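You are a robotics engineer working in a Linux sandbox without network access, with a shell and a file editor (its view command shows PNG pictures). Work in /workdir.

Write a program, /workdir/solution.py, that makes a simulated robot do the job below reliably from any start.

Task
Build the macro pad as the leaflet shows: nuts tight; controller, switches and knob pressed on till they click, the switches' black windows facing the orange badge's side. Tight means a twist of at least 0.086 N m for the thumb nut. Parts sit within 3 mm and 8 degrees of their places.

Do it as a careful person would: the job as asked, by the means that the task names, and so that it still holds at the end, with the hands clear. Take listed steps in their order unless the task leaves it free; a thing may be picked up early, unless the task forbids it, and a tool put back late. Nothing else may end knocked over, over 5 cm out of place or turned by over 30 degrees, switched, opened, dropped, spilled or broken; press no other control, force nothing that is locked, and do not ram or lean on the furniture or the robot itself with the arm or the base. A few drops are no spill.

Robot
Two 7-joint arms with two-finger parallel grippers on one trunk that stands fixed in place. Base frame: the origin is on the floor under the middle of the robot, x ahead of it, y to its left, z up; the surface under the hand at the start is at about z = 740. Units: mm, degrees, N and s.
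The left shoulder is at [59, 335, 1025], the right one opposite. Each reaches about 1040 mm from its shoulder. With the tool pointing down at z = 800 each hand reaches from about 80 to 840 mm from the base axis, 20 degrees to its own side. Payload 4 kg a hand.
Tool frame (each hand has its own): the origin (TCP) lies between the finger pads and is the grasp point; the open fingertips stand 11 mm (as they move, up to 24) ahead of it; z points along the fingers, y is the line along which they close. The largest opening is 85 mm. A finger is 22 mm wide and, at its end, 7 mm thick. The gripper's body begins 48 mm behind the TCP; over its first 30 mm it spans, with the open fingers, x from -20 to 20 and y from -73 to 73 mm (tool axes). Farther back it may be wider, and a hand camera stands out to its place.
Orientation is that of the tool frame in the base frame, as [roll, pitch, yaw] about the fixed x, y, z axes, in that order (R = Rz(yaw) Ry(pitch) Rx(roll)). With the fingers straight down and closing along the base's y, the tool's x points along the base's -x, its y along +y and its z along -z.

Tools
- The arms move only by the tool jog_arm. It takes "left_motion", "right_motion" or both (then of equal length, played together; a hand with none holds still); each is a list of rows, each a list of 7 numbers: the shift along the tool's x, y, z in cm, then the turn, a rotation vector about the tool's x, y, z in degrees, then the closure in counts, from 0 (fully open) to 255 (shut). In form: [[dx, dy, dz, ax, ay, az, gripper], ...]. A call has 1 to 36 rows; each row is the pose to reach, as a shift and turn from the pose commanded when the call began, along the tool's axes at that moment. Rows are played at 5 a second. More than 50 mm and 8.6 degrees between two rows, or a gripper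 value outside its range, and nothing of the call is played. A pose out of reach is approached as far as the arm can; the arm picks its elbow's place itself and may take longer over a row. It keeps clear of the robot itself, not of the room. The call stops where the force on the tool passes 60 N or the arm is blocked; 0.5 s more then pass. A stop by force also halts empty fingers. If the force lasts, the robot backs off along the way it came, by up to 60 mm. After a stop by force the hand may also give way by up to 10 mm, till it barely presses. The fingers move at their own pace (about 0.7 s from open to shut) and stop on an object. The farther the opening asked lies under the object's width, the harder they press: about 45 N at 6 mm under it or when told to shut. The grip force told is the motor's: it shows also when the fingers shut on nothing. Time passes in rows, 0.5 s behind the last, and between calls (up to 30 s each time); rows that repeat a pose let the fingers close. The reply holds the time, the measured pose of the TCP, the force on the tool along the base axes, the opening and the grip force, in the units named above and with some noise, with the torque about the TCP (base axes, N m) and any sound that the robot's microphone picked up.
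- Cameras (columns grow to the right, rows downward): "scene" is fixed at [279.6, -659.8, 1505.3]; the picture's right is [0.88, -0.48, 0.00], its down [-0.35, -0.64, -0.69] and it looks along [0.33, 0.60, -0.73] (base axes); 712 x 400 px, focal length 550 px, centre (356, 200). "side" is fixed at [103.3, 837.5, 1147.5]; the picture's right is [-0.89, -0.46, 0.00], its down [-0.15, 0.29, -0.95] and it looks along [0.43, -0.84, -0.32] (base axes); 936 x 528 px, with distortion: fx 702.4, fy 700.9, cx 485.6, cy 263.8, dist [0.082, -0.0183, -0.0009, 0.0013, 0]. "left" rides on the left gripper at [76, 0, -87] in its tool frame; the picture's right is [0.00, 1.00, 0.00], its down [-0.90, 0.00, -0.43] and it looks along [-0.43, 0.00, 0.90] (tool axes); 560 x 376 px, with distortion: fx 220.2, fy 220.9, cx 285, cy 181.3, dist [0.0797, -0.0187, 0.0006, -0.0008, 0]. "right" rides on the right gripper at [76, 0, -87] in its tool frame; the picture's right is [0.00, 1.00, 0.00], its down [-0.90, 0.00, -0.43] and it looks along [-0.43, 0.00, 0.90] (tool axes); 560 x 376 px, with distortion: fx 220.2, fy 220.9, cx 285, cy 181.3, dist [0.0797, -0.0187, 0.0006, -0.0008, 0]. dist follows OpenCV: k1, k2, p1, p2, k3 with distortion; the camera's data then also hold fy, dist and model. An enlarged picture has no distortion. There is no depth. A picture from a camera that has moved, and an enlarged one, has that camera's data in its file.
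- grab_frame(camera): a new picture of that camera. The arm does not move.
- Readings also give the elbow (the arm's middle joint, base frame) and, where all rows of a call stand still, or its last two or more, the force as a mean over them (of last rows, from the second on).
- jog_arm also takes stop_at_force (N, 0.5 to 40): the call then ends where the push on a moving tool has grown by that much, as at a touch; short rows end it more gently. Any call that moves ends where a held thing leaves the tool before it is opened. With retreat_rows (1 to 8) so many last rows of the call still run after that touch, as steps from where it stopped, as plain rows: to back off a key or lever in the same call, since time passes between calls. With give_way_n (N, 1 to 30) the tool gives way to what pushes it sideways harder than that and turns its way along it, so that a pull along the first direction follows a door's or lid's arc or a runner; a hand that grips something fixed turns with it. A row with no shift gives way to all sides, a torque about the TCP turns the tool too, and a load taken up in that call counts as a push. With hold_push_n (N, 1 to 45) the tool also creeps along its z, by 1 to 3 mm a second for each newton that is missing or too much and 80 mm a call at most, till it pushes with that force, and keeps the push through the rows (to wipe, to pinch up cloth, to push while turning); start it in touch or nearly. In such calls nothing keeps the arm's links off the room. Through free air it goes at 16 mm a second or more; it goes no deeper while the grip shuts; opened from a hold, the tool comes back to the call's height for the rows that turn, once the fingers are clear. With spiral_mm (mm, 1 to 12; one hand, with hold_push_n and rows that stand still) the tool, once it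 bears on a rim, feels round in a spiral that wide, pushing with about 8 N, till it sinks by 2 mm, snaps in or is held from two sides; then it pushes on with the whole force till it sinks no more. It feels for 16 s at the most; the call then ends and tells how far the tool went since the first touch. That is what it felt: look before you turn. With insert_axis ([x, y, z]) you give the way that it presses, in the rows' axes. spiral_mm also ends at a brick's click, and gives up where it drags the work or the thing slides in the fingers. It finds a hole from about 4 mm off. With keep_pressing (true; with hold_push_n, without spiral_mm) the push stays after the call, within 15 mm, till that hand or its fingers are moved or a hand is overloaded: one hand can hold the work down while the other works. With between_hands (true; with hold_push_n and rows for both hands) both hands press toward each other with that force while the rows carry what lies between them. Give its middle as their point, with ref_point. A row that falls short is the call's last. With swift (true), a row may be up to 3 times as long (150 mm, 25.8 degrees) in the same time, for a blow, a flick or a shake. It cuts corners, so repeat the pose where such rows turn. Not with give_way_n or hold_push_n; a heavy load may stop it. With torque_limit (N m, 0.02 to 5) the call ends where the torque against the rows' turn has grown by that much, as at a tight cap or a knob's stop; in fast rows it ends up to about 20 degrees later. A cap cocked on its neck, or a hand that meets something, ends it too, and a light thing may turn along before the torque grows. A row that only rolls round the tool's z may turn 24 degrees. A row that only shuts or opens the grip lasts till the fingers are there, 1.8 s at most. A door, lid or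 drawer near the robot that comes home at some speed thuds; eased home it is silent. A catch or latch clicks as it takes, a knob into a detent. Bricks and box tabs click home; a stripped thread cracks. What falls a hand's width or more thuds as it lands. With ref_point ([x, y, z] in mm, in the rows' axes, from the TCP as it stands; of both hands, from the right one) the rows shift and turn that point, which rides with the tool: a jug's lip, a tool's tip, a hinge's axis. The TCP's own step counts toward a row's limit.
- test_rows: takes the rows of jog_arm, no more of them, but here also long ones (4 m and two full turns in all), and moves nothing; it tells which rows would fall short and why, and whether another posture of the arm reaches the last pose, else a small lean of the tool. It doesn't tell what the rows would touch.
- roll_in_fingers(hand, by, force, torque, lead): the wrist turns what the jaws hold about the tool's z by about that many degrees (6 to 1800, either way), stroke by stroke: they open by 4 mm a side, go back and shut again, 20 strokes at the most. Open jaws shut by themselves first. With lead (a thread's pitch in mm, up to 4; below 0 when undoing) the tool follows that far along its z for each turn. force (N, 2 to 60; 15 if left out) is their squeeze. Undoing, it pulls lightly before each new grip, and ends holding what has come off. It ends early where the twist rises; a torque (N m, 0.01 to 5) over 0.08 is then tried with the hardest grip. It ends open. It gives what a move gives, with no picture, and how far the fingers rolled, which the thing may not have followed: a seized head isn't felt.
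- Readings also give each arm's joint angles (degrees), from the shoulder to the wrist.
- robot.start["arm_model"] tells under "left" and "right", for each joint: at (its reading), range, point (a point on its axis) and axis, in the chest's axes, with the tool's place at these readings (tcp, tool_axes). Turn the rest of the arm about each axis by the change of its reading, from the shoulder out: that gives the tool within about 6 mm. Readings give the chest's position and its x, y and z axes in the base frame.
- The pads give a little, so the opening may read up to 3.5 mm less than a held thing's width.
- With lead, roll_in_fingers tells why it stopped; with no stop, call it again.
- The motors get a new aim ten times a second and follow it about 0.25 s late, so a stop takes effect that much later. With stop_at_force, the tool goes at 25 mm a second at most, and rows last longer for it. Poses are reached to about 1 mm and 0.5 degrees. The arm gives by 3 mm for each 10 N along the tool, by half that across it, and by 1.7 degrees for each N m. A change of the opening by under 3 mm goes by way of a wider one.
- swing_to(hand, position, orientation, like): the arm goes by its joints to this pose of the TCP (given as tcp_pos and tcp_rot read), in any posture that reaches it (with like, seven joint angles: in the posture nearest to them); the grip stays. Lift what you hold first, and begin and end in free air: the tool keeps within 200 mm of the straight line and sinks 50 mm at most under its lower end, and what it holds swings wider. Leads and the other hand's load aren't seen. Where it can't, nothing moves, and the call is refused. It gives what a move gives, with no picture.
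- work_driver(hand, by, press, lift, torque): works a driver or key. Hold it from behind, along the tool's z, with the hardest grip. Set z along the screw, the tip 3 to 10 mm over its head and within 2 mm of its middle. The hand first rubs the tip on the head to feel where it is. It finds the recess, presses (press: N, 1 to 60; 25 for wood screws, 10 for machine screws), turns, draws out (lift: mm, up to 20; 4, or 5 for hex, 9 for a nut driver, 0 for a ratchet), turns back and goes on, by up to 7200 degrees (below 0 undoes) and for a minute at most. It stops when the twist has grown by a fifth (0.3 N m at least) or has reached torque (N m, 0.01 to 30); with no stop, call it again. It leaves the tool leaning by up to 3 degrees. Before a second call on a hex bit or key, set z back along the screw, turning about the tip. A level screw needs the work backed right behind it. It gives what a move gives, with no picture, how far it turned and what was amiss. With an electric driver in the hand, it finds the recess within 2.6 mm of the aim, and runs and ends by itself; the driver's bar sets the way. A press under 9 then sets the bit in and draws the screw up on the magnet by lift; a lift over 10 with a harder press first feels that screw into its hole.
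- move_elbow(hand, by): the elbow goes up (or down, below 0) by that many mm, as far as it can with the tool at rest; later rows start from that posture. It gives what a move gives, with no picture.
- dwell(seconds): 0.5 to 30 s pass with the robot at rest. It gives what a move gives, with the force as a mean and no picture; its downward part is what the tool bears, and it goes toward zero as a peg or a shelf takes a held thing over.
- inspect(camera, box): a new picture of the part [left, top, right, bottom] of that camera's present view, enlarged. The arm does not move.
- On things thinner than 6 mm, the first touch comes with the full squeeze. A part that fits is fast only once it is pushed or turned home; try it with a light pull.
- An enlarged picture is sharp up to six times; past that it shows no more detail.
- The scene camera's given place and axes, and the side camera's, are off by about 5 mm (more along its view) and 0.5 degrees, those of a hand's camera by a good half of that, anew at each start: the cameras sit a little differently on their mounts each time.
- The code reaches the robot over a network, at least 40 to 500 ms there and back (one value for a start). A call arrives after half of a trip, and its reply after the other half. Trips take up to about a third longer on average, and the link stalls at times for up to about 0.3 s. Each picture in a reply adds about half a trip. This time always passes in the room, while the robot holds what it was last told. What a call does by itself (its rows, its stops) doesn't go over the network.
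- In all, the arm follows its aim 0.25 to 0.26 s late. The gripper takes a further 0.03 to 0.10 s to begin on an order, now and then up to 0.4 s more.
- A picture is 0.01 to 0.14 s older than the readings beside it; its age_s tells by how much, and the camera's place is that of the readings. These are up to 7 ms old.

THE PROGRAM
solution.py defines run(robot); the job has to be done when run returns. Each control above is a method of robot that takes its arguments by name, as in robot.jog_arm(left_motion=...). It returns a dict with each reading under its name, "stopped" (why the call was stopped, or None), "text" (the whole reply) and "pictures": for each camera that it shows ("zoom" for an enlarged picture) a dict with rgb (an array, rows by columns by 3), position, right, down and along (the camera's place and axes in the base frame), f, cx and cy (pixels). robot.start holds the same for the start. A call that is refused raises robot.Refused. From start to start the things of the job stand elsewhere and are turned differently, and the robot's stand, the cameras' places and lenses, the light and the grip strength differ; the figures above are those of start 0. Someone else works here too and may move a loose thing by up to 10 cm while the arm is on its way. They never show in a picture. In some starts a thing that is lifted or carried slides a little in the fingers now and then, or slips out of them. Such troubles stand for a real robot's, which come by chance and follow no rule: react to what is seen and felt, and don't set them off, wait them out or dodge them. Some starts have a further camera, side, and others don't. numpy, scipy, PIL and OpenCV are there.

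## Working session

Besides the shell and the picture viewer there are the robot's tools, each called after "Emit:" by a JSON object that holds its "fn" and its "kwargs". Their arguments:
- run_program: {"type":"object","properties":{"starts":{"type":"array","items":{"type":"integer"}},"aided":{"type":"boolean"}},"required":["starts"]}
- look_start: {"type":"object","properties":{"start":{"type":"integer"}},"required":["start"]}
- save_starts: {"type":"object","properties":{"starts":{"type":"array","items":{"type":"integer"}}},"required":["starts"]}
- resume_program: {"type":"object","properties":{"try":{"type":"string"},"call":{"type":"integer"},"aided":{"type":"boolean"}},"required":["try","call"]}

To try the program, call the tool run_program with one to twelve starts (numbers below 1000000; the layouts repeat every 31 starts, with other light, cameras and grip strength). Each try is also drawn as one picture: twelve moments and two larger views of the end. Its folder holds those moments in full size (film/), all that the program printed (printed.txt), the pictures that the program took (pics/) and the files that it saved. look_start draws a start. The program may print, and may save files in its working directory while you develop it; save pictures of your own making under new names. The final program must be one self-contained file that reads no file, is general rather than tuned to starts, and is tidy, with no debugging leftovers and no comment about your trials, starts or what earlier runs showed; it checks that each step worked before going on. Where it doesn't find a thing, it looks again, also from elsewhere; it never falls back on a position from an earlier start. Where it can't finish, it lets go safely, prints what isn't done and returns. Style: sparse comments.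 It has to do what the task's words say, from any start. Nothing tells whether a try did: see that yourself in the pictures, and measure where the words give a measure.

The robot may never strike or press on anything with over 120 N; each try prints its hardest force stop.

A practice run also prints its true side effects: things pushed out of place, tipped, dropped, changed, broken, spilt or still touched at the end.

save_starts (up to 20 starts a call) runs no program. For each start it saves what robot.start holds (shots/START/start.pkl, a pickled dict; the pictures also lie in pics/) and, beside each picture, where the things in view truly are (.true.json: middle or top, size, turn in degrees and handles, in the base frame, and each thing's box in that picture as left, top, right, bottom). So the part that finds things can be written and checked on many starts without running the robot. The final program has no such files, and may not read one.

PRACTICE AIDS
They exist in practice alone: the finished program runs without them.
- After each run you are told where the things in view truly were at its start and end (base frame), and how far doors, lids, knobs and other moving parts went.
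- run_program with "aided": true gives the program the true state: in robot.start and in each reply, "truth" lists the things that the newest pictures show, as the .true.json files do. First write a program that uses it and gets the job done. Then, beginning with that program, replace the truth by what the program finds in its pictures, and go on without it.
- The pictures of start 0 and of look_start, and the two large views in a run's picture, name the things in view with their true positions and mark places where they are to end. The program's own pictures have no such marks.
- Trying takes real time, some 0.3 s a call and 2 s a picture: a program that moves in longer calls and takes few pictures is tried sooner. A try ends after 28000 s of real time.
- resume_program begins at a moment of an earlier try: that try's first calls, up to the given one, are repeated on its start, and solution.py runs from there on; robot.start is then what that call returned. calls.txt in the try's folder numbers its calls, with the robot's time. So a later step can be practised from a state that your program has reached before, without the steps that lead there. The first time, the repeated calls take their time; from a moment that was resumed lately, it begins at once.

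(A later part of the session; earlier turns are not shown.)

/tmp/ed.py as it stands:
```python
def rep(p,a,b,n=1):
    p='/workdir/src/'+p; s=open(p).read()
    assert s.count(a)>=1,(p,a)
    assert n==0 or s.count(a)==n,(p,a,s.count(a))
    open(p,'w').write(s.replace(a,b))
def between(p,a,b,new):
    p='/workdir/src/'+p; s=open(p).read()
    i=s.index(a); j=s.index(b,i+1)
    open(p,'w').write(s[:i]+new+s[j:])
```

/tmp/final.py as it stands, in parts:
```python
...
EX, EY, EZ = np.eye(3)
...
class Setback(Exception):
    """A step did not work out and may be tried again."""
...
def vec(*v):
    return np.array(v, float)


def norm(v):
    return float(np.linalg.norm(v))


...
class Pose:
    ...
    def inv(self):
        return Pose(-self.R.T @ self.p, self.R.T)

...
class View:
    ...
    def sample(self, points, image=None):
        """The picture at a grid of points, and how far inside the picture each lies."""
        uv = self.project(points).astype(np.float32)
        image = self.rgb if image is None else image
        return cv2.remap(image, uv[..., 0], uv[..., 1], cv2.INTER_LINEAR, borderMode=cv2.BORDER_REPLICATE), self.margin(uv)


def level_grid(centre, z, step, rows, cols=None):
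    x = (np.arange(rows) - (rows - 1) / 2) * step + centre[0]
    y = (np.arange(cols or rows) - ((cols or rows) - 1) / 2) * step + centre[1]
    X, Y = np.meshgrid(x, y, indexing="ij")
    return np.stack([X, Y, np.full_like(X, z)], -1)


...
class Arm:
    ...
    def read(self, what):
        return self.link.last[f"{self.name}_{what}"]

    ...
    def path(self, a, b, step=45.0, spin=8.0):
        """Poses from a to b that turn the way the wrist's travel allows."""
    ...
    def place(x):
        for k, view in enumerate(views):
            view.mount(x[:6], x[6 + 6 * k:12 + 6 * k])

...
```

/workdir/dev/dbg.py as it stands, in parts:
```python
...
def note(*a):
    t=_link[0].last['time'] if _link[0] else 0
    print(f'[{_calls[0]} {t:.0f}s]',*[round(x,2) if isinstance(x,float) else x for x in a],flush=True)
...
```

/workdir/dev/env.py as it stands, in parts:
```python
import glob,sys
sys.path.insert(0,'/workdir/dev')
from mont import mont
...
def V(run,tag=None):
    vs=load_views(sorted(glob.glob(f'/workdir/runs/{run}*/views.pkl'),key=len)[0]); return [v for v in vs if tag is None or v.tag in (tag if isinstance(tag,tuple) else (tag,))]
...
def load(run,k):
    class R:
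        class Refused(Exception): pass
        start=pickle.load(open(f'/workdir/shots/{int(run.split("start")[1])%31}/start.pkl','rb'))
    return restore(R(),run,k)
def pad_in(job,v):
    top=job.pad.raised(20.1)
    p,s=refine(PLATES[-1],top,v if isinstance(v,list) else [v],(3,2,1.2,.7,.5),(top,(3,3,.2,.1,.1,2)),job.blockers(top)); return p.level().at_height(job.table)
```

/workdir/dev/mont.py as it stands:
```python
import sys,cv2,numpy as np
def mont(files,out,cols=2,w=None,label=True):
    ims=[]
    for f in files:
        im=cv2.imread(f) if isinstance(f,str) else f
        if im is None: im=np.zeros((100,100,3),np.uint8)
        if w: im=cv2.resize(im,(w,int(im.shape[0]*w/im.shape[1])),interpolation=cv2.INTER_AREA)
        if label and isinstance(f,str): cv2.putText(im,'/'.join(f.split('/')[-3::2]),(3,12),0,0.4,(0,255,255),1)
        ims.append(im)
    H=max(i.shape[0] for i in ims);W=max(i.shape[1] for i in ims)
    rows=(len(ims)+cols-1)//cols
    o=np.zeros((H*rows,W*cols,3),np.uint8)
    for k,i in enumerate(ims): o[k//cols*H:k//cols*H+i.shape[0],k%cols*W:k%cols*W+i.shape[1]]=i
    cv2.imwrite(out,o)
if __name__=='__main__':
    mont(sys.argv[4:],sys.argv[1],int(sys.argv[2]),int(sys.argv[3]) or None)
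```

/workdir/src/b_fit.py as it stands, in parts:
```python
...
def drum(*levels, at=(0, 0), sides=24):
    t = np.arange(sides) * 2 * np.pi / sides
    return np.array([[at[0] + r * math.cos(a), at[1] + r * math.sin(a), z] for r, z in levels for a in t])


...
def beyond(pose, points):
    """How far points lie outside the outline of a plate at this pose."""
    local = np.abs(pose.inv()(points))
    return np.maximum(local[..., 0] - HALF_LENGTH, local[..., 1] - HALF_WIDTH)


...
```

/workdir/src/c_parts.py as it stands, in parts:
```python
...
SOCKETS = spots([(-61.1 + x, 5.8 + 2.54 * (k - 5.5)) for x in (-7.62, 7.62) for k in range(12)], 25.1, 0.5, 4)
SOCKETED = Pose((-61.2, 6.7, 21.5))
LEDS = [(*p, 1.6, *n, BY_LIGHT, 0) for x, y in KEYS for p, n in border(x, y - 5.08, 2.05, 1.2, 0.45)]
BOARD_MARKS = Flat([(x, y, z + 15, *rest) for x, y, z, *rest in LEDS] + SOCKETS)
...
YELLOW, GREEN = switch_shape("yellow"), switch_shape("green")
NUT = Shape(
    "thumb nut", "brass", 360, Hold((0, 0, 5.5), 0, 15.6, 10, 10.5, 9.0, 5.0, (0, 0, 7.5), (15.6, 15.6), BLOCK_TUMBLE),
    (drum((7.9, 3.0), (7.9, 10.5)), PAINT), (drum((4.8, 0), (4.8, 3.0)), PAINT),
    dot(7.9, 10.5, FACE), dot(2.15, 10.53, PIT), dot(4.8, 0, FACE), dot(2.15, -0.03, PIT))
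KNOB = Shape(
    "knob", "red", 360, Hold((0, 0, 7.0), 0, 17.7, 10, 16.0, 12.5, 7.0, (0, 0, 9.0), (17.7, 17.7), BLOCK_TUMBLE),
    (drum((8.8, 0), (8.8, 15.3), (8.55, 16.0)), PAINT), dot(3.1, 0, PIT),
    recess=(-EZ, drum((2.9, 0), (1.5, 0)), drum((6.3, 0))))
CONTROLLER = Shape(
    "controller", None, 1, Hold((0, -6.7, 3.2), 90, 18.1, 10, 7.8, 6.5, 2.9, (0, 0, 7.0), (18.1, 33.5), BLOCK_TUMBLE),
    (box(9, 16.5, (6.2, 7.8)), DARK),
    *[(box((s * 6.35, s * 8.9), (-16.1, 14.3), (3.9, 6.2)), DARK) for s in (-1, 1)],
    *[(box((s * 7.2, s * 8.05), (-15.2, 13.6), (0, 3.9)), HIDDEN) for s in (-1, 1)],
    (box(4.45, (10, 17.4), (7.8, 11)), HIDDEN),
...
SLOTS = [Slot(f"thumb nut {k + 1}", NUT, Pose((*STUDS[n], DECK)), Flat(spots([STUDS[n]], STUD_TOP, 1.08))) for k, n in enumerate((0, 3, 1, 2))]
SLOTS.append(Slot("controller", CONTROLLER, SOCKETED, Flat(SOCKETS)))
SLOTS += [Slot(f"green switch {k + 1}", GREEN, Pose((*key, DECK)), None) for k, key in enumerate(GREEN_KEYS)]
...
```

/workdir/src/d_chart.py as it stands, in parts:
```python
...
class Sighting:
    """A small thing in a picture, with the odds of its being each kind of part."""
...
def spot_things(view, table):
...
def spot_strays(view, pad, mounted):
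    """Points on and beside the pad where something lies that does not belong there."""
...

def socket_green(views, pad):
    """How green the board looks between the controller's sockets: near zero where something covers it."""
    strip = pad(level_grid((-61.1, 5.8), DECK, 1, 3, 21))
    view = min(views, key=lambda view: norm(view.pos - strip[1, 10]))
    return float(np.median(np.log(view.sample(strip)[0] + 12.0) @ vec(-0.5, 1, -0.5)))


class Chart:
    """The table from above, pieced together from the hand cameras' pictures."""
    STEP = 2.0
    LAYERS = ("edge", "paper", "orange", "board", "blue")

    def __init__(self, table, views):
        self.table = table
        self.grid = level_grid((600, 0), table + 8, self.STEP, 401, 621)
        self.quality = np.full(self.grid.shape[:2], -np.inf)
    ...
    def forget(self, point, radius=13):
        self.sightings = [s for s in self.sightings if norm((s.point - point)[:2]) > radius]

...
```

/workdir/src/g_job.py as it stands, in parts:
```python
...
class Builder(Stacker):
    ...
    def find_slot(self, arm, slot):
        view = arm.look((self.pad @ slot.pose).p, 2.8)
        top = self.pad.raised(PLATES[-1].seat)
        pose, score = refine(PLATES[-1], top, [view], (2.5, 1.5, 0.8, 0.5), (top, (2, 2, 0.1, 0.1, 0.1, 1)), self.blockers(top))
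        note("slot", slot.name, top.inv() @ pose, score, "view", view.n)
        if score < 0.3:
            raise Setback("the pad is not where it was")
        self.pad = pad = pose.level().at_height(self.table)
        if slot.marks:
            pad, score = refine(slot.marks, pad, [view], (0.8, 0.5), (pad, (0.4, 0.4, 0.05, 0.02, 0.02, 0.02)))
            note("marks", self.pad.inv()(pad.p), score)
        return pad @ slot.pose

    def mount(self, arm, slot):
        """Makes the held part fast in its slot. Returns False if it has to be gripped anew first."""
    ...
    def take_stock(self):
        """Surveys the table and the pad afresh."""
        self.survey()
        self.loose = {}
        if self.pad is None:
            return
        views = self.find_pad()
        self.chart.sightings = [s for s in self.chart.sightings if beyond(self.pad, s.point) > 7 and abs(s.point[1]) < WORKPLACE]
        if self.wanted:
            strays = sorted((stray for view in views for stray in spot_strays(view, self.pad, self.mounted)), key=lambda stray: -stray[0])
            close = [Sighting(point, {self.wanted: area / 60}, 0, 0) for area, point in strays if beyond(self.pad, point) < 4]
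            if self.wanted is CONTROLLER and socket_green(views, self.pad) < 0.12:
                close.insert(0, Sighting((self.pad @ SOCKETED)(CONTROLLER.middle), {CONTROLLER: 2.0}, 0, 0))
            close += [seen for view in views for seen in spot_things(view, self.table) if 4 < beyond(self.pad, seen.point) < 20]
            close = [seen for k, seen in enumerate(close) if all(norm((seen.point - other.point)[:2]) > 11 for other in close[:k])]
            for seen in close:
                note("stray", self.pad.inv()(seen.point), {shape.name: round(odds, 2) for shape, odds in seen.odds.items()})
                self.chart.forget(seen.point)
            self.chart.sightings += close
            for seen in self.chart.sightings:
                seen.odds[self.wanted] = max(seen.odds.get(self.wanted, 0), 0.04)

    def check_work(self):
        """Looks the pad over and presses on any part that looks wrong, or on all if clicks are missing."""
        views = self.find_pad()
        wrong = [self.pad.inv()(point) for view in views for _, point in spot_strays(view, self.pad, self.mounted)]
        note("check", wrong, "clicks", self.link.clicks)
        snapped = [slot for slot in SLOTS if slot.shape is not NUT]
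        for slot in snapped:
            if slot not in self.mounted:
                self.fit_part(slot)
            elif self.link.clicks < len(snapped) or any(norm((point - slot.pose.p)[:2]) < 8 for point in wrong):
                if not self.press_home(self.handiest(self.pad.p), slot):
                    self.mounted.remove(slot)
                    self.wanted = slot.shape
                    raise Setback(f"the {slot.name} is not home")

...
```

```bash
cd /workdir && python3 - <<'E'
import sys; sys.path.insert(0,'/workdir/dev')
from ed import *
between('d_chart','def socket_green','class Chart','''def ring_contrast(view, middle):
    """How clearly the picture shows a gold ring of the circuit board at about this point."""
    circles = np.vstack([np.zeros(3), drum((1.3, 0), sides=12), drum((2.3, 0), sides=12)])
    rgb, inside = view.sample(level_grid(middle, middle[2], 0.3, 7).reshape(-1, 1, 3) + circles)
    hole, gold, board = np.split(np.log(rgb[..., 0] + 12.0), (1, 13), axis=1)
    contrast = np.percentile(gold, 25, axis=1) - np.maximum(hole[:, 0], np.median(board, axis=1))
    return contrast.max() if inside.min() > 0 else 0.0


def covered(views, pad, slot):
    """Whether something hides the circuit board at the place for a switch or for the controller."""
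    at = pad @ slot.pose
    if slot.shape is CONTROLLER:
        view = min(views, key=lambda view: norm(view.pos - at.p))
        rgb = view.sample(at(level_grid((0, -1), 0, 1, 3, 21)))[0]
        return np.median(np.log(rgb + 12.0) @ vec(-0.5, 1, -0.5)) < 0.12
    return slot.shape in (GREEN, YELLOW) and all(ring_contrast(view, pin) < 0.3 for view in views for pin in at(PIN_HOLES))


''')
rep('c_parts','''SOCKETED = Pose((-61.2, 6.7, 21.5))
''','''PIN_HOLES = [(-3.81, 2.54, -5), (2.54, 5.08, -5)]
''')
rep('c_parts',"CONTROLLER, SOCKETED,","CONTROLLER, Pose((-61.2, 6.7, 21.5)),")
E
grep -n "class Chart" -B3 -A3 src/d_chart.py | head -20; cat dev/ed.py
cat > /tmp/t.py <<'E'
exec(open('/workdir/dev/env.py').read())
import re
for run in sorted(os.path.dirname(f) for f in glob.glob('/workdir/runs/03[0-6]_start*/views.pkl')):
    txt=open(run+'/printed.txt').read()
    run=os.path.basename(run); vs=V(run)
    o=[]
    for name,n in re.findall(r'\] slot (.*?) <.*view (\d+)',txt):
        k,slot=next((k,s) for k,s in enumerate(SLOTS) if s.name==name)
        if slot.shape in (NUT,KNOB): continue
        if not o or kk!=k: job=load(run,k+10); kk=k
        v=vs[int(n)]; pad=pad_in(job,v); at=pad@slot.pose
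        if slot.shape is CONTROLLER: o.append(np.median(np.log(v.sample(at(level_grid((0, -1), 0, 1, 3, 21)))[0] + 12.0) @ vec(-0.5, 1, -0.5)))
        else: o.append(max(ring_contrast(v,p) for p in at(PIN_HOLES)))
    print(run,np.array(o),flush=True)
E
timeout 560 python3 /tmp/t.py; grep -h -A1 "SOUND heard: snap" runs/03[0-5]*/printed.txt | grep "pressed [0-9]" | sed 's/.*pressed [0-9]* \[//; s/\].*//' | awk '{print $3}' | sort -n | awk '{a[NR]=$1} END{print NR, a[1], a[int(NR/2)], a[NR-5], a[NR-4], a[NR-3], a[NR-2],a[NR-1],a[NR]}'
```

```text
144-    return slot.shape in (GREEN, YELLOW) and all(ring_contrast(view, pin) < 0.3 for view in views for pin in at(PIN_HOLES))
145-
146-
147:class Chart:
148-    """The table from above, pieced together from the hand cameras' pictures."""
149-    STEP = 2.0
150-    LAYERS = ("edge", "paper", "orange", "board", "blue")
def rep(p,a,b,n=1):
    p='/workdir/src/'+p.replace('.py','')+'.py'; s=open(p).read()
    assert s.count(a)>=1,(p,a)
    assert n==0 or s.count(a)==n,(p,a,s.count(a))
    open(p,'w').write(s.replace(a,b))
def between(p,a,b,new):
    p='/workdir/src/'+p.replace('.py','')+'.py'; s=open(p).read()
    i=s.index(a); j=s.index(b,i+1)
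    open(p,'w').write(s[:i]+new+s[j:])
031_start3 []
031_start38 []
031_start7 []
031_start9 []
032_start0 [0.33 1.02 0.95 0.98 1.05 1.07 0.95 1.04 0.98 0.89 0.84]
032_start4 [0.34 0.98 0.93 0.98 1.05 0.92 1.09 1.06 1.08 1.09 0.94]
033_start14 [0.35 1.03 1.06 1.02 0.95 1.05 1.07 0.99 0.93 1.01 1.03]
033_start6 [0.37 1.09 0.96 0.98 0.94 0.92 0.96 1.01 0.89 0.89 0.94]
034_start32 [0.25 0.91 0.76 0.77 0.78 0.78 0.76 0.73 0.81 0.77 0.89 0.75]
034_start33 [0.33 1.02 1.   1.01 1.   1.04 0.95 0.93 0.92 0.97 1.  ]
034_start43 [0.32 0.87 0.81 0.91 0.84 1.01 1.09 0.94 0.92 0.86 0.79]
035_start36 [0.23 0.8  0.94 0.76 0.87 0.84 0.81 0.8  0.8  0.8  0.97]
035_start41 [0.29]
035_start44 [0.23 0.75 0.77 0.85 0.76 0.78 0.75 0.74 0.76 0.93 0.93]
035_start8 [0.28 0.91 1.02 0.95 0.89 0.9  0.92 0.91 0.91 0.97 0.92]
036_start12 [ 0.34  1.04 -0.07 -0.03 -0.03]
036_start2 [0.29 1.02 0.98]
036_start41 [ 0.31  0.91  0.08 -0.02  0.    0.01]
036_start7 [0.26 0.82 0.03 0.03]
184 -1.31 0.35 1.31 1.41 1.45 1.55 1.64 4.87
```

```bash
cd /workdir && grep -n -B4 -A4 "pressed [0-9]* \[.*4.87\]" runs/03[0-5]*/printed.txt | cut -c1-170; python3 - <<'E'
import sys; sys.path.insert(0,'/workdir/dev')
from ed import *
between('g_job','''        if self.wanted:
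            strays =''','''    def check_work''','''        if self.wanted:
            self.chart_strays(views)
            for seen in self.chart.sightings:
                seen.odds[self.wanted] = max(seen.odds.get(self.wanted, 0), 0.04)

    def chart_strays(self, views):
        """Enters whatever lies on the pad or close beside it, as it may be the wanted part."""
        filled = [self.pad @ slot.pose for slot in SLOTS if slot not in self.mounted and covered(views, self.pad, slot)]
        strays = sorted((stray for view in views for stray in spot_strays(view, self.pad, self.mounted)), key=lambda s: -s[0])
        close = [Sighting(point, {self.wanted: area / 60}, 0, 0) for area, point in strays if beyond(self.pad, point) < 4]
        close += [Sighting(place.p + EZ * 5, {self.wanted: 2.0}, 0, 0) for place in filled]
        close.sort(key=lambda seen: -seen.odds[self.wanted])
        close += [seen for view in views for seen in spot_things(view, self.table) if 4 < beyond(self.pad, seen.point) < 20]
        close = [seen for k, seen in enumerate(close) if all(norm((seen.point - other.point)[:2]) > 11 for other in close[:k])]
        for seen in close:
            note("stray", self.pad.inv()(seen.point), {shape.name: round(odds, 2) for shape, odds in seen.odds.items()})
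            self.chart.forget(seen.point)
        self.chart.sightings += close

''')
rep('g_job','''            note("marks", self.pad.inv()(pad.p), score)
''','''            note("marks", self.pad.inv()(pad.p), score)
        elif covered([view], pad, slot):
            raise Setback(f"something lies in the place for the {slot.name}")
''')
E
sed -n '/    def take_stock/,/    def check_work/p' src/g_job.py
```

```text
runs/034_start43/printed.txt-279-[857 1461s] took False -0.33 opening 11.7 force 15.2 off [-0.36  0.64  0.03]
runs/034_start43/printed.txt-280-[860 1465s] held [-0.09 -0.01 -0.02] tilt 0.25 score 0.94 agree 0.94 view 204
runs/034_start43/printed.txt-281-[861 1465s] slot yellow switch 6 <[ 0.09 -0.05  0.01] tilt 0.0 yaw 0.0> 0.95 view 205
runs/034_start43/printed.txt-282-[868 1474s]    SOUND heard: snap | stopped in row 6 (right hand): the force on the tool changed by as much as was asked; the commanded po
runs/034_start43/printed.txt:283:[868 1474s] pressed 8 [-0.47  0.99  4.87] [-0.5  0.5 -0.6]
runs/034_start43/printed.txt-284-[871 1477s] STEP 23 yellow switch 7 call 871
runs/034_start43/printed.txt-285-[875 1481s] examined [ 646.79 -137.29  749.8 ] [(np.float64(0.99), 'yellow switch')] <[ 646.76 -137.19  751.98] tilt 0.0 yaw -169.9> view
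runs/034_start43/printed.txt-286-[875 1481s] grip right final cost 0.0 3.88 lean 0.0 at [0.  0.  2.8] crowd 0.0
runs/034_start43/printed.txt-287-[878 1486s] took False -0.26 opening 11.5 force 17.2 off [-0.26 -0.03 -0.14]
    def take_stock(self):
        """Surveys the table and the pad afresh."""
        self.survey()
        self.loose = {}
        if self.pad is None:
            return
        views = self.find_pad()
        self.chart.sightings = [s for s in self.chart.sightings if beyond(self.pad, s.point) > 7 and abs(s.point[1]) < WORKPLACE]
        if self.wanted:
            self.chart_strays(views)
            for seen in self.chart.sightings:
                seen.odds[self.wanted] = max(seen.odds.get(self.wanted, 0), 0.04)

    def chart_strays(self, views):
        """Enters whatever lies on the pad or close beside it, as it may be the wanted part."""
        filled = [self.pad @ slot.pose for slot in SLOTS if slot not in self.mounted and covered(views, self.pad, slot)]
        strays = sorted((stray for view in views for stray in spot_strays(view, self.pad, self.mounted)), key=lambda s: -s[0])
        close = [Sighting(point, {self.wanted: area / 60}, 0, 0) for area, point in strays if beyond(self.pad, point) < 4]
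        close += [Sighting(place.p + EZ * 5, {self.wanted: 2.0}, 0, 0) for place in filled]
        close.sort(key=lambda seen: -seen.odds[self.wanted])
        close += [seen for view in views for seen in spot_things(view, self.table) if 4 < beyond(self.pad, seen.point) < 20]
        close = [seen for k, seen in enumerate(close) if all(norm((seen.point - other.point)[:2]) > 11 for other in close[:k])]
        for seen in close:
            note("stray", self.pad.inv()(seen.point), {shape.name: round(odds, 2) for shape, odds in seen.odds.items()})
            self.chart.forget(seen.point)
        self.chart.sightings += close

    def check_work(self):
```

```bash
cd /workdir && cat src/a_core.py
```

```text
"""Builds the macro pad: four plates, four thumb nuts, controller, ten switches and the knob."""
import math
from collections import namedtuple
from functools import partial
from itertools import product

import cv2
import numpy as np
from scipy.optimize import least_squares
from scipy.spatial import ConvexHull
from scipy.spatial.transform import Rotation

EX, EY, EZ = np.eye(3)
CAM_AT = np.array([76.0, 0.0, -87.0])
CAM_AXES = np.array([[0, 1, 0], [-0.90225, 0, -0.43121], [-0.43121, 0, 0.90225]])
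TOOL_DOWN = np.diag([-1.0, 1.0, -1.0])
UPPER_ARM, FOREARM, WRIST = 421.0, 314.5, 309.5
REACH = 726.0
EASY_POSTURE = [-15, 25, -20, 110, 10, 50, 150]


class Setback(Exception):
    """A step did not work out and may be tried again."""


# ---------------------------------------------------------------- geometry

def vec(*v):
    return np.array(v, float)


def norm(v):
    return float(np.linalg.norm(v))


def unit(v):
    return np.asarray(v, float) / (np.linalg.norm(v, axis=-1, keepdims=True) + 1e-12)


def turn(v):
    return cv2.Rodrigues(np.radians(np.asarray(v, float)))[0]


def rotvec(R):
    return Rotation.from_matrix(R).as_rotvec(degrees=True)


def rz(deg):
    return turn([0, 0, deg])


def wrap(deg, period=360.0):
    return (deg + period / 2) % period - period / 2


def angle(a, b):
    return math.degrees(math.atan2(norm(np.cross(a, b)), float(np.dot(a, b))))


def swing(a, b):
    """The shortest turn that takes direction a to b."""
    axis = np.cross(a, b)
    if norm(axis) < 1e-9:
        axis = np.cross(a, EX if abs(a[0]) < 0.9 else EY)
    return turn(unit(axis) * angle(a, b))


def bearing(v):
    return math.degrees(math.atan2(v[1], v[0]))


class Pose:
    def __init__(self, p, R=None):
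        self.p = np.array(p, float)
        self.R = np.eye(3) if R is None else np.array(R, float)

    def __matmul__(self, other):
        return Pose(self.p + self.R @ other.p, self.R @ other.R)

    def __call__(self, points):
        return np.asarray(points, float) @ self.R.T + self.p

    def inv(self):
        return Pose(-self.R.T @ self.p, self.R.T)

    def moved(self, d):
        return Pose(self.p + d, self.R)

    def raised(self, dz):
        return self.moved(EZ * dz)

    def at_height(self, z):
        return self.raised(z - self.p[2])

    @property
    def tilt(self):
        return angle(self.R[:, 2], EZ)

    @property
    def yaw(self):
        return bearing((swing(self.R[:, 2], EZ) @ self.R)[:, 0])

    def level(self):
        return Pose(self.p, rz(self.yaw))


def flipped(pose):
    return Pose(pose.p, pose.R @ rz(180))


def lean_of(tool):
    return angle(tool.R[:, 2], -EZ)


def tool_down(yaw, lean=0.0):
    """Fingers down, the camera's side facing away from yaw; lean swings the fingers toward yaw."""
    return rz(yaw) @ TOOL_DOWN @ turn([0, -lean, 0])


def split_tool(R):
    """A tool orientation as a yaw about the vertical and a lean (rotation vector) after it."""
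    lean = swing(-EZ, R[:, 2])
    return bearing(-(lean.T @ R)[:, 0]), rotvec(lean)


def tip_ahead(opening):
    return float(np.interp(opening, [10, 18, 28, 46, 56, 65, 75, 85], [24.1, 24.0, 23.5, 21.6, 19.8, 17.7, 14.6, 10.8]))


# ---------------------------------------------------------------- cameras

class View:
    """A picture with the place of its camera."""

    def __init__(self, picture, arm=None):
        self.rgb = np.ascontiguousarray(picture["rgb"])
        self.f = vec(picture["f"], picture.get("fy") or picture["f"])
        self.c = vec(picture["cx"], picture["cy"])
        self.dist = picture.get("dist")
        self.size = vec(*self.rgb.shape[1::-1])
        self.cache = {}
        self.tool = None
        if arm is None:
            self.pos = np.array(picture["position"], float)
            self.axes = np.array([picture[k] for k in ("right", "down", "along")], float)
        else:
            self.tool, self.opening, self.hand = arm.pose, arm.opening, arm.name
            self.mount(arm.mount)
            self.balance(arm.white)

    def balance(self, gains):
        self.rgb = np.clip(self.rgb * gains + 0.5, 0, 255).astype(np.uint8)

    def mount(self, error, slip=np.zeros(6)):
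        R = turn(slip[3:]) @ self.tool.R
        self.pos = self.tool.p + slip[:3] + R @ (CAM_AT + error[:3])
        self.axes = CAM_AXES @ (R @ turn(error[3:])).T

    def project(self, points):
        d = (np.asarray(points, float) - self.pos) @ self.axes.T
        xy = d[..., :2] / np.maximum(d[..., 2:], 1e-3)
        if self.dist is not None:
            r = np.minimum((xy ** 2).sum(-1, keepdims=True), 3.0)
            xy = xy * (1 + r * (self.dist[0] + r * self.dist[1]))
        return self.c + self.f * xy

    def rays(self, uv):
        seen = xy = (np.asarray(uv, float) - self.c) / self.f
        for _ in range(0 if self.dist is None else 8):
            r = (xy ** 2).sum(-1, keepdims=True)
            xy = seen / (1 + r * (self.dist[0] + r * self.dist[1]))
        return xy @ self.axes[:2] + self.axes[2]

    def on_level(self, uv, z):
        d = self.rays(uv)
        return self.pos + d * ((z - self.pos[2]) / d[..., 2:])

    def margin(self, uv):
        return np.minimum(uv, self.size - 1 - uv).min(-1)

    def sample(self, points, image=None):
        """The picture at a grid of points, and how far inside the picture each lies."""
        uv = self.project(points).astype(np.float32)
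        image = self.rgb if image is None else image
        return cv2.remap(image, uv[..., 0], uv[..., 1], cv2.INTER_LINEAR, borderMode=cv2.BORDER_REPLICATE), self.margin(uv)


def level_grid(centre, z, step, rows, cols=None):
    x = (np.arange(rows) - (rows - 1) / 2) * step + centre[0]
    y = (np.arange(cols or rows) - ((cols or rows) - 1) / 2) * step + centre[1]
    X, Y = np.meshgrid(x, y, indexing="ij")
    return np.stack([X, Y, np.full_like(X, z)], -1)


def blur(image, sigma):
    return cv2.GaussianBlur(image, (0, 0), sigma)


def disc(radius):
    return cv2.getStructuringElement(cv2.MORPH_ELLIPSE, (2 * radius + 1, 2 * radius + 1))


def grow(mask, radius):
    return cv2.dilate(mask.astype(np.uint8), disc(radius)) > 0


def shrink(mask, radius):
    return cv2.erode(mask.astype(np.uint8), disc(radius)) > 0


# ---------------------------------------------------------------- arms

class Link:
    """The connection to the robot, with its newest readings and the count of parts heard to click home."""

    def __init__(self, robot):
        self.robot = robot
        self.last = robot.start
        self.clicks = 0

    def do(self, control, **args):
        try:
            reply = getattr(self.robot, control)(**args)
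        except self.robot.Refused as refusal:
            raise Setback(f"{control} was refused: {refusal}") from None
        if "left_tcp_pos" in reply:
            self.last = reply
        heard = " ".join(line for line in reply["text"].splitlines() if line.startswith("heard"))
        self.clicks += heard.count("snap") - heard.count("pop")
        return reply


class Arm:
    def __init__(self, link, name):
        self.link, self.name = link, name
        self.side = 1 if name == "left" else -1
        start = link.robot.start
        self.shoulder = vec(*start["chest position"]) + vec(59, 335 * self.side, 0)
        self.lens = start["pictures"][name]
        self.mount, self.white = np.zeros(6), np.ones(3)
        self.grip = self.opening
        self.aim, self.doubt = self.pose, 0.1
        self.load = self.held = None

    def read(self, what):
        return self.link.last[f"{self.name}_{what}"]

    @property
    def pose(self):
        return Pose(self.read("tcp_pos"), Rotation.from_euler("xyz", self.read("tcp_rot"), degrees=True).as_matrix())

    @property
    def opening(self):
        return float(self.read("opening"))

    @property
    def force(self):
        return vec(*self.link.last.get(f"{self.name}_mean force", self.read("ft_force")))

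    def limbs(self, pose):
        """The directions of the upper arm and of the forearm in the tool's axes, with the elbow up."""
        to_wrist = pose.p - pose.R[:, 2] * WRIST - self.shoulder
        d = norm(to_wrist)
        along = to_wrist / d
        near = (UPPER_ARM ** 2 - FOREARM ** 2 + d * d) / (2 * d)
        elbow = along * near + unit(EZ - along * along[2]) * math.sqrt(max(UPPER_ARM ** 2 - near ** 2, 0))
        return unit([elbow, to_wrist - elbow]) @ pose.R

    def twist(self, pose):
        """How far the wrist is wound at this pose."""
        middle = 175 - self.read("joint angles")[6] if pose is self.aim else 158
        return middle + wrap(self.side * bearing(-self.limbs(pose)[1]) - middle)

    def reaches(self, pose, spare=0.0):
        wrist = pose.p - pose.R[:, 2] * WRIST
        if not 260 < norm(wrist - self.shoulder) < REACH - spare or wrist[0] < 215 or self.side * wrist[1] < -285:
            return False
        slack, (upper, fore) = 0.4 * lean_of(pose), self.limbs(pose)
        inward = unit(fore * (upper @ fore) - upper)[2]
        return slack - 3 <= self.twist(pose) <= 315 - slack and 20 < angle(fore, EZ) < 110 and inward > 0.2

    def path(self, a, b, step=45.0, spin=8.0):
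        """Poses from a to b that turn the way the wrist's travel allows."""
        (yaw_a, lean_a), (yaw_b, lean_b) = split_tool(a.R), split_tool(b.R)

        def between(by, n):
            return [Pose(a.p + (b.p - a.p) * t, turn(lean_a + (lean_b - lean_a) * t) @ rz(yaw_a + by * t) @ TOOL_DOWN)
                    for t in np.arange(1, n + 1) / n]

        by, leaning = wrap(yaw_b - yaw_a), norm(lean_b - lean_a)
        if abs(by) > 20 or norm(b.p - a.p) > 80:
            twists = [self.twist(q) for q in [a] + between(by, 8)]
            by += self.side * 360 * round((twists[-1] - twists[0] - wrap(np.diff(twists)).sum()) / 360)
        return between(by, max(1, math.ceil(norm(b.p - a.p) / step), math.ceil(math.hypot(abs(by) + leaning / 2, leaning) / spin)))

    def rows(self, poses, grips):
        back = self.aim.inv()
        return [[*map(float, (back @ q).p / 10), *map(float, rotvec((back @ q).R)), float(np.clip(255 - 3 * g, 0, 255))]
                for q, g in zip(poses, grips)]

    def play(self, poses, grip=None, **options):
        """Plays poses in as many calls as needed and returns the last reply."""
        grips = list(np.broadcast_to(self.grip if grip is None else grip, len(poses)))
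        while True:
            n = 1
            while n < min(36, len(poses)) and norm(rotvec(self.aim.R.T @ poses[n].R)) < 165:
                n += 1
            reply = self.link.do("jog_arm", **{f"{self.name}_motion": self.rows(poses[:n], grips[:n])}, **options)
            self.grip = float(grips[n - 1])
            reply["short"] = "short by" in reply["text"] or "out of reach" in reply["text"]
            reply["twisted"] = "the torque grew" in reply["text"]
            if reply["stopped"] or reply["short"]:
                self.resync(poses[:n] if "on the row's line" in reply["text"] else None)
                if self.load and "left the tool" in reply["text"]:
                    raise Setback(f"the {self.load.name} slipped out of the fingers")
                return reply
            self.aim = poses[n - 1]
            poses, grips = poses[n:], grips[n:]
            if not poses:
                return reply

    def resync(self, line=None):
        now = self.pose
        if line is not None and norm(line[-1].p - self.aim.p) > 0.1 and norm(rotvec(line[-1].R.T @ self.aim.R)) < 0.5:
            along = unit(line[-1].p - self.aim.p)
            self.aim = self.aim.moved(along * np.dot(now.p - self.aim.p, along))
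            self.doubt += 0.05
        else:
            self.aim, self.doubt = now, 0.5

    def learn(self, distance):
        """In free air the tool scatters round its aim, the more after a long move; this shows where the aim is."""
        now = self.pose
        self.doubt += 0.004 + (distance / 1200) ** 2
        gain = self.doubt / (self.doubt + 0.45 + min(distance / 40, 3))
        self.doubt *= 1 - gain
        self.aim = Pose(self.aim.p + gain * (now.p - self.aim.p), turn(max(gain, 0.06) * rotvec(now.R @ self.aim.R.T)) @ self.aim.R)

    def move(self, *goals, grip=None, rest=0, step=45.0):
        poses, begin = [], self.aim.p
        for goal in goals:
            poses += self.path(poses[-1] if poses else self.aim, goal, step)
        reply = self.play(poses + poses[-1:] * rest, grip)
        if reply["stopped"] or (reply["short"] and norm(self.pose.p - goals[-1].p) > 6):
            raise Setback(f"the {self.name} hand did not get there: {reply['stopped'] or 'out of reach'}")
        self.learn(norm(self.aim.p - begin))

    def settle(self, goal, within=0.4, tries=4, free=EZ):
        """Nudges the tool until it stands close to the goal, except along the free direction."""
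        for _ in range(tries):
            off = goal.p - self.pose.p
            off -= free * (off @ free)
            if norm(off) <= within:
                return
            self.play([Pose(self.aim.p + 0.7 * off, goal.R)] * 2)

    def feel(self, goal, force, step=3.0):
        """Moves straight toward the goal and tells whether it met something on the way."""
        return bool(self.play(self.path(self.aim, goal, step), stop_at_force=force)["stopped"])

    def set_grip(self, opening, rows=2):
        self.play([self.aim] * rows, opening)

    def holds(self):
        return self.opening > max(self.grip + 0.4, 2.5) and self.read("grip_force") > 2

    def tangled(self):
        joints = self.read("joint angles")
        return min(joints[1], joints[5]) < -5 or max(abs(joints[0]), abs(joints[2]), abs(joints[4])) > 120

    def swing_to(self, pose):
        """Goes there by the joints, ending in their usual posture."""
        turned = Rotation.from_matrix(pose.R).as_euler("xyz", degrees=True)
        self.link.do("swing_to", hand=self.name, position=pose.p.tolist(), orientation=turned.tolist(), like=EASY_POSTURE)
        self.resync()

    def look(self, point=None, zoom=1.0):
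        if zoom <= 1:
            return View(self.link.do("grab_frame", camera=self.name)["pictures"][self.name], self)
        whole = View(self.lens, self)
        half = whole.size / 2 / zoom
        uv = np.clip(whole.c * vec(1, 0) if point is None else whole.project(point), half, whole.size - half)
        box = [int(round(x)) for x in (*(uv - half), *(uv + half))]
        return View(self.link.do("inspect", camera=self.name, box=box)["pictures"]["zoom"], self)


# ---------------------------------------------------------------- calibration on the table's grain

def grain(view, grid):
    grey, inside = view.sample(grid, view.rgb.astype(np.float32).mean(2))
    fine = blur(grey, 1.3) / (blur(grey, 7) + 1) - 1
    fine -= blur(fine, 7)
    busy = grow((np.abs(fine) > 0.035) | (inside < 3), 6)
    return np.where(busy, 0, fine).astype(np.float32), busy


def grain_matches(a, b, grid, reach, half=22):
    """Pixel pairs that show the same spots of the table in two pictures."""
    (fine_a, busy_a), (fine_b, busy_b) = a[1], b[1]
    pairs, pad, step = [], half + reach, grid[1, 0, 0] - grid[0, 0, 0]
    for i in range(pad, grid.shape[0] - pad, 2 * half):
        for j in range(pad, grid.shape[1] - pad, 2 * half):
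            patch = np.s_[i - half:i + half + 1, j - half:j + half + 1]
            if busy_a[patch].mean() > 0.1 or busy_b[patch].mean() > 0.1:
                continue
            score = cv2.matchTemplate(fine_b[i - pad:i + pad + 1, j - pad:j + pad + 1], fine_a[patch], cv2.TM_CCOEFF_NORMED)
            r, c = np.unravel_index(score.argmax(), score.shape)
            if score[r, c] < 0.55 or not (0 < r < 2 * reach and 0 < c < 2 * reach):
                continue
            dr, dc = (0.5 * (s[0] - s[2]) / (s[0] - 2 * s[1] + s[2]) for s in (score[r - 1:r + 2, c], score[r, c - 1:c + 2]))
            shift = vec(r + dr - reach, c + dc - reach, 0) * step
            pairs.append([a[0].project(grid[i, j]), b[0].project(grid[i, j] + shift)])
    return np.array(pairs).reshape(-1, 2, 2)


def solve_mount(views, spot, table):
    """The hand camera's error of place and direction, or None where the pictures don't tell it."""
    grid = level_grid(spot, table, 0.4, 480)
    x = np.zeros(6 + 6 * len(views))
    spread = np.r_[[3.0] * 3, [0.4] * 3, np.tile([0.13] * 3 + [0.04] * 3, len(views))]

    def place(x):
        for k, view in enumerate(views):
            view.mount(x[:6], x[6 + 6 * k:12 + 6 * k])

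    for reach in (34, 6):
        place(x)
        flat = [(view, grain(view, grid)) for view in views]
        links = [(a, b, grain_matches(flat[a], flat[b], grid, reach))
                 for a in range(len(views)) for b in range(a + 1, min(a + 4, len(views)))]
        links = [link for link in links if len(link[2]) >= 4]
        if len({k for link in links for k in link[:2]}) < len(views) - 1:
            return None

        def gaps(x):
            place(x)
            return np.concatenate([(views[a].on_level(uv[:, 0], table) - views[b].on_level(uv[:, 1], table))[:, :2].ravel()
                                   for a, b, uv in links])

        for scale in (1.5, 0.15) if reach > 10 else (0.12,):
            x = least_squares(lambda x: np.r_[np.arcsinh(gaps(x) / scale) * scale / 0.12, x / spread], x, x_scale=spread, max_nfev=15).x
    good = np.median(np.abs(gaps(x))) < 0.15
    return x[:6] if good else None
```

```bash
cd /workdir && python3 dev/final.py /tmp/before.py; python3 -c "import black" 2>&1; python3 -c "import yapf" 2>&1 | tail -1; grep -n '.\{131,\}' src/*.py | grep -v '^[^ ]* *note('
```

```text
unused local effort {'self'}
unused local let_go {'self'}
unused local check_held {'self'}
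unused ['run'] attrs set()
undefined {'refusal', 'trouble'}
2280 lines; over 130: 41 over 140: 11 max 159
Traceback (most recent call last):
  File "<string>", line 1, in <module>
    import black
ModuleNotFoundError: No module named 'black'
ModuleNotFoundError: No module named 'yapf'
src/a_core.py:294:        return between(by, max(1, math.ceil(norm(b.p - a.p) / step), math.ceil(math.hypot(abs(by) + leaning / 2, leaning) / spin)))
src/a_core.py:337:        self.aim = Pose(self.aim.p + gain * (now.p - self.aim.p), turn(max(gain, 0.06) * rotvec(now.R @ self.aim.R.T)) @ self.aim.R)
src/a_core.py:441:            x = least_squares(lambda x: np.r_[np.arcsinh(gaps(x) / scale) * scale / 0.12, x / spread], x, x_scale=spread, max_nfev=15).x
src/b_fit.py:48:    return np.clip((light - np.maximum(wide, ground_map(view)) - 0.13) / 0.12, 0, 1) * np.clip((view.rgb[..., 0] - 205.0) / 25, 0, 1)
src/b_fit.py:149:        keep = (a != b) & (a == far_a) & (b == far_b) & (a != HIDDEN) & (b != HIDDEN) & (np.abs(t[:2].min(0) - 1) * norm(eye) < 0.5)
src/b_fit.py:332:        fit = sum(cv2.matchTemplate(self.gain[k], (image == k).astype(np.float32), cv2.TM_CCORR) for k in self.gain if (image == k).any())
src/b_fit.py:393:        evidence += np.clip((facing - 0.15) / 0.3, 0, 1) * (np.clip((np.median(around) - np.percentile(inside, 25)) / 0.5, 0, 1) - 0.4)
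src/c_parts.py:50:        recess=((0, -1, 0.44), *([(x, z / 3 - 6.9, z) for x in xs for z in (2.6, 3.5, 4.4)] for xs in ((0, -1, 1, -2, 2), (-4.4, 4.4)))))
src/c_parts.py:68:    *[(box(half, span, (7.8, 7.84)), BRIGHT) for half, span in ((2.4, (1.6, 6.4)), (2.8, (-6.3, 0.8)), (4.8, (-9.1, -6.8)), (4, (-11.6, -9.1)))])
src/c_parts.py:73:SLOTS = [Slot(f"thumb nut {k + 1}", NUT, Pose((*STUDS[n], DECK)), Flat(spots([STUDS[n]], STUD_TOP, 1.08))) for k, n in enumerate((0, 3, 1, 2))]
src/c_parts.py:76:SLOTS += [Slot(f"yellow switch {k + 1}", YELLOW, Pose((*key, DECK)), None) for k, key in enumerate(key for key in KEYS if key not in GREEN_KEYS)]
src/d_chart.py:54:            if not 30 < count * pixel ** 2 < 1100 or max(wide, high) * pixel > 52 or view.margin(np.array([[left, top], [left + wide, top + high]])).min() < 3:
src/d_chart.py:58:            seen = {name: view.sample(level_grid(point, point[2], 0.8, 55), mask.astype(np.uint8))[0] for name, mask in masks.items()}
src/d_chart.py:64:                odds[NUT] = (0.15 * ramp(area["brass"], 60, 140) + 0.85 * ramp(bore_contrast(view, point), 2.5, 6)) * alone["brass"]
src/d_chart.py:68:                odds[CONTROLLER] = 0.1 + 0.9 * ramp(long, 22, 30) * ramp(short, 11, 15) * (1 - ramp(area["yellow"] + area["green"], 40, 90))
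src/d_chart.py:70:                fill = 0.75 * ramp(area[shape.colour], 5, 130) + 0.25 * ramp(area["dark"], 20, 160) * (colour == "dark" or area[shape.colour] > 5)
src/d_chart.py:87:        cv2.fillConvexPoly(label, cv2.convexHull((view.project(pad(points)) * 16).astype(np.int32)), colours.index(colour), shift=4)
src/d_chart.py:198:        self.room = cv2.distanceTransform((bare & (self.card_height(self.grid) <= 0)).astype(np.uint8), cv2.DIST_L2, 5) * self.STEP
src/d_chart.py:237:            fit = cv2.filter2D(picture, -1, (plus / plus.sum() - minus / minus.sum()).astype(np.float32), borderType=cv2.BORDER_CONSTANT)
src/d_chart.py:276:            own = cv2.fillConvexPoly(np.zeros(view.rgb.shape[:2], np.uint8), cv2.convexHull(view.project(corners).astype(np.int32)), 1)
src/e_grips.py:56:    for (axis, width), sign, pitch, roll in product(axes, (1, -1), (-52, -42, -30, -20, -12, 0, 12, 20, 30, 38), (0, 9, -9, 18, -18)):
src/e_grips.py:82:    for (tips, closing, width, top), way, pitch, roll in product(sheet.handles, (0, 180), (0, 6, -6, 12, -12, 18, -18, 25, -25), (0, 4, -4, 8, -8)):
src/f_hands.py:35:        return self.chart is None or bool((self.chart.card_height(points, margin) < np.maximum(points[:, 2] - self.table, 0)).all())
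src/f_hands.py:206:            arm.set_grip(np.clip(grip.width - 10, 0, 4) if rough else grip.width - (thing.hold.squeeze if thing in SHAPES else 10), 3)
src/g_job.py:28:        return [self.peek(arm, point, zoom) for point in points[::1 if norm(points[0] - arm.aim.p) < norm(points[-1] - arm.aim.p) else -1]]
src/g_job.py:38:        rounds = [(lying, 0), (leaning, 0), (lying, 10), (lying, -10), (lying[:3], 20), (lying[:3], -20), (lying[:3], 38), (lying[:3], -38)]
src/g_job.py:44:            fits = [refine(sheet, start, views, (6, 4, 2.5, 1.5, 0.8, 0.5), (start, doubt)) for q in starts for start in [q @ Pose(EX * shift)]]
src/g_job.py:46:            found += [refine(sheet, start, views, (1.5, 0.8, 0.5), (start, doubt), self.blockers(start)) for start in (pose, flipped(pose))]
src/g_job.py:68:        if pose.tilt < 2.5 and abs(pose.p[2] - self.table - RACK) < 2 and all(norm(pose.p - berth.p) > 30 for berth in self.berths):
src/g_job.py:85:                places += [(abs(wrap(at.yaw - now.yaw)) / 3 + norm(at.p - arm.shoulder) / 2 - 600, at) for at in (berth, flipped(berth))]
src/g_job.py:131:        return near and all(self.works_at(self.handiest(point), point) for point in base([(x, y, 0) for x, y in STUDS + [(0, 0)]]))
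src/g_job.py:160:            pose, score = refine(top, guess, views, (3, 2, 1.2, 0.7, 0.5), (guess, (3, 3, 0.2, 0.1, 0.1, 2)), self.blockers(guess))
src/g_job.py:173:        return self.cheapest(arm, [(self.effort(arm, q) - min(self.chart.room[self.chart.cell(q.p)], 40) / 20, q) for q in options], arm.opening)
src/g_job.py:178:        end = min((1, -1), key=lambda end: norm(guess(EX * 92 * end) - camera.pos) + 1000 * (camera.margin(camera.project(guess(EX * 92 * end))) < 8))
src/g_job.py:250:            pose, score = best_fit(refine(sheet, start, views, (2, 1.2, 0.7, 0.5), (start, (2, 2, 3, 3, 3, 2))) for start in starts)
src/g_job.py:272:                return self.effort(arm, tool, grip.tool) if self.allows(arm, tool, grip.width) and self.beside_pad(arm, tool) else math.inf
src/g_job.py:298:            tool = self.cheapest(arm, [(self.effort(arm, q), q) for way in (0, 180) for q in [Pose(point, tool_down(self.pad.yaw + way))]], opening)
src/g_job.py:351:        seen = min(spot_things(above, point[2] - 10), key=lambda s: norm(s.point - point) - 8 * s.odds.get(wanted, 0), default=None)
src/g_job.py:419:        pose, score = refine(shape, guess, [view], (2.5, 1.5, 1.0, 0.6, 0.4), (guess, (1.5, 1.5, 0.3, 3, 3, 0.1 if shape.round else 2)))
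src/g_job.py:574:        for near in ((arm.aim.p + self.pad.p) / 2, vec(580, 60 * arm.side, 0), vec(520, 220 * arm.side, 0), vec(480, -60 * arm.side, 0)):
src/g_job.py:605:                return self.effort(arm, tool, grip.tool) if arm.reaches(tool, 3) and arm.reaches(self.over(tool)) and self.stage(arm, R, place) else math.inf
```

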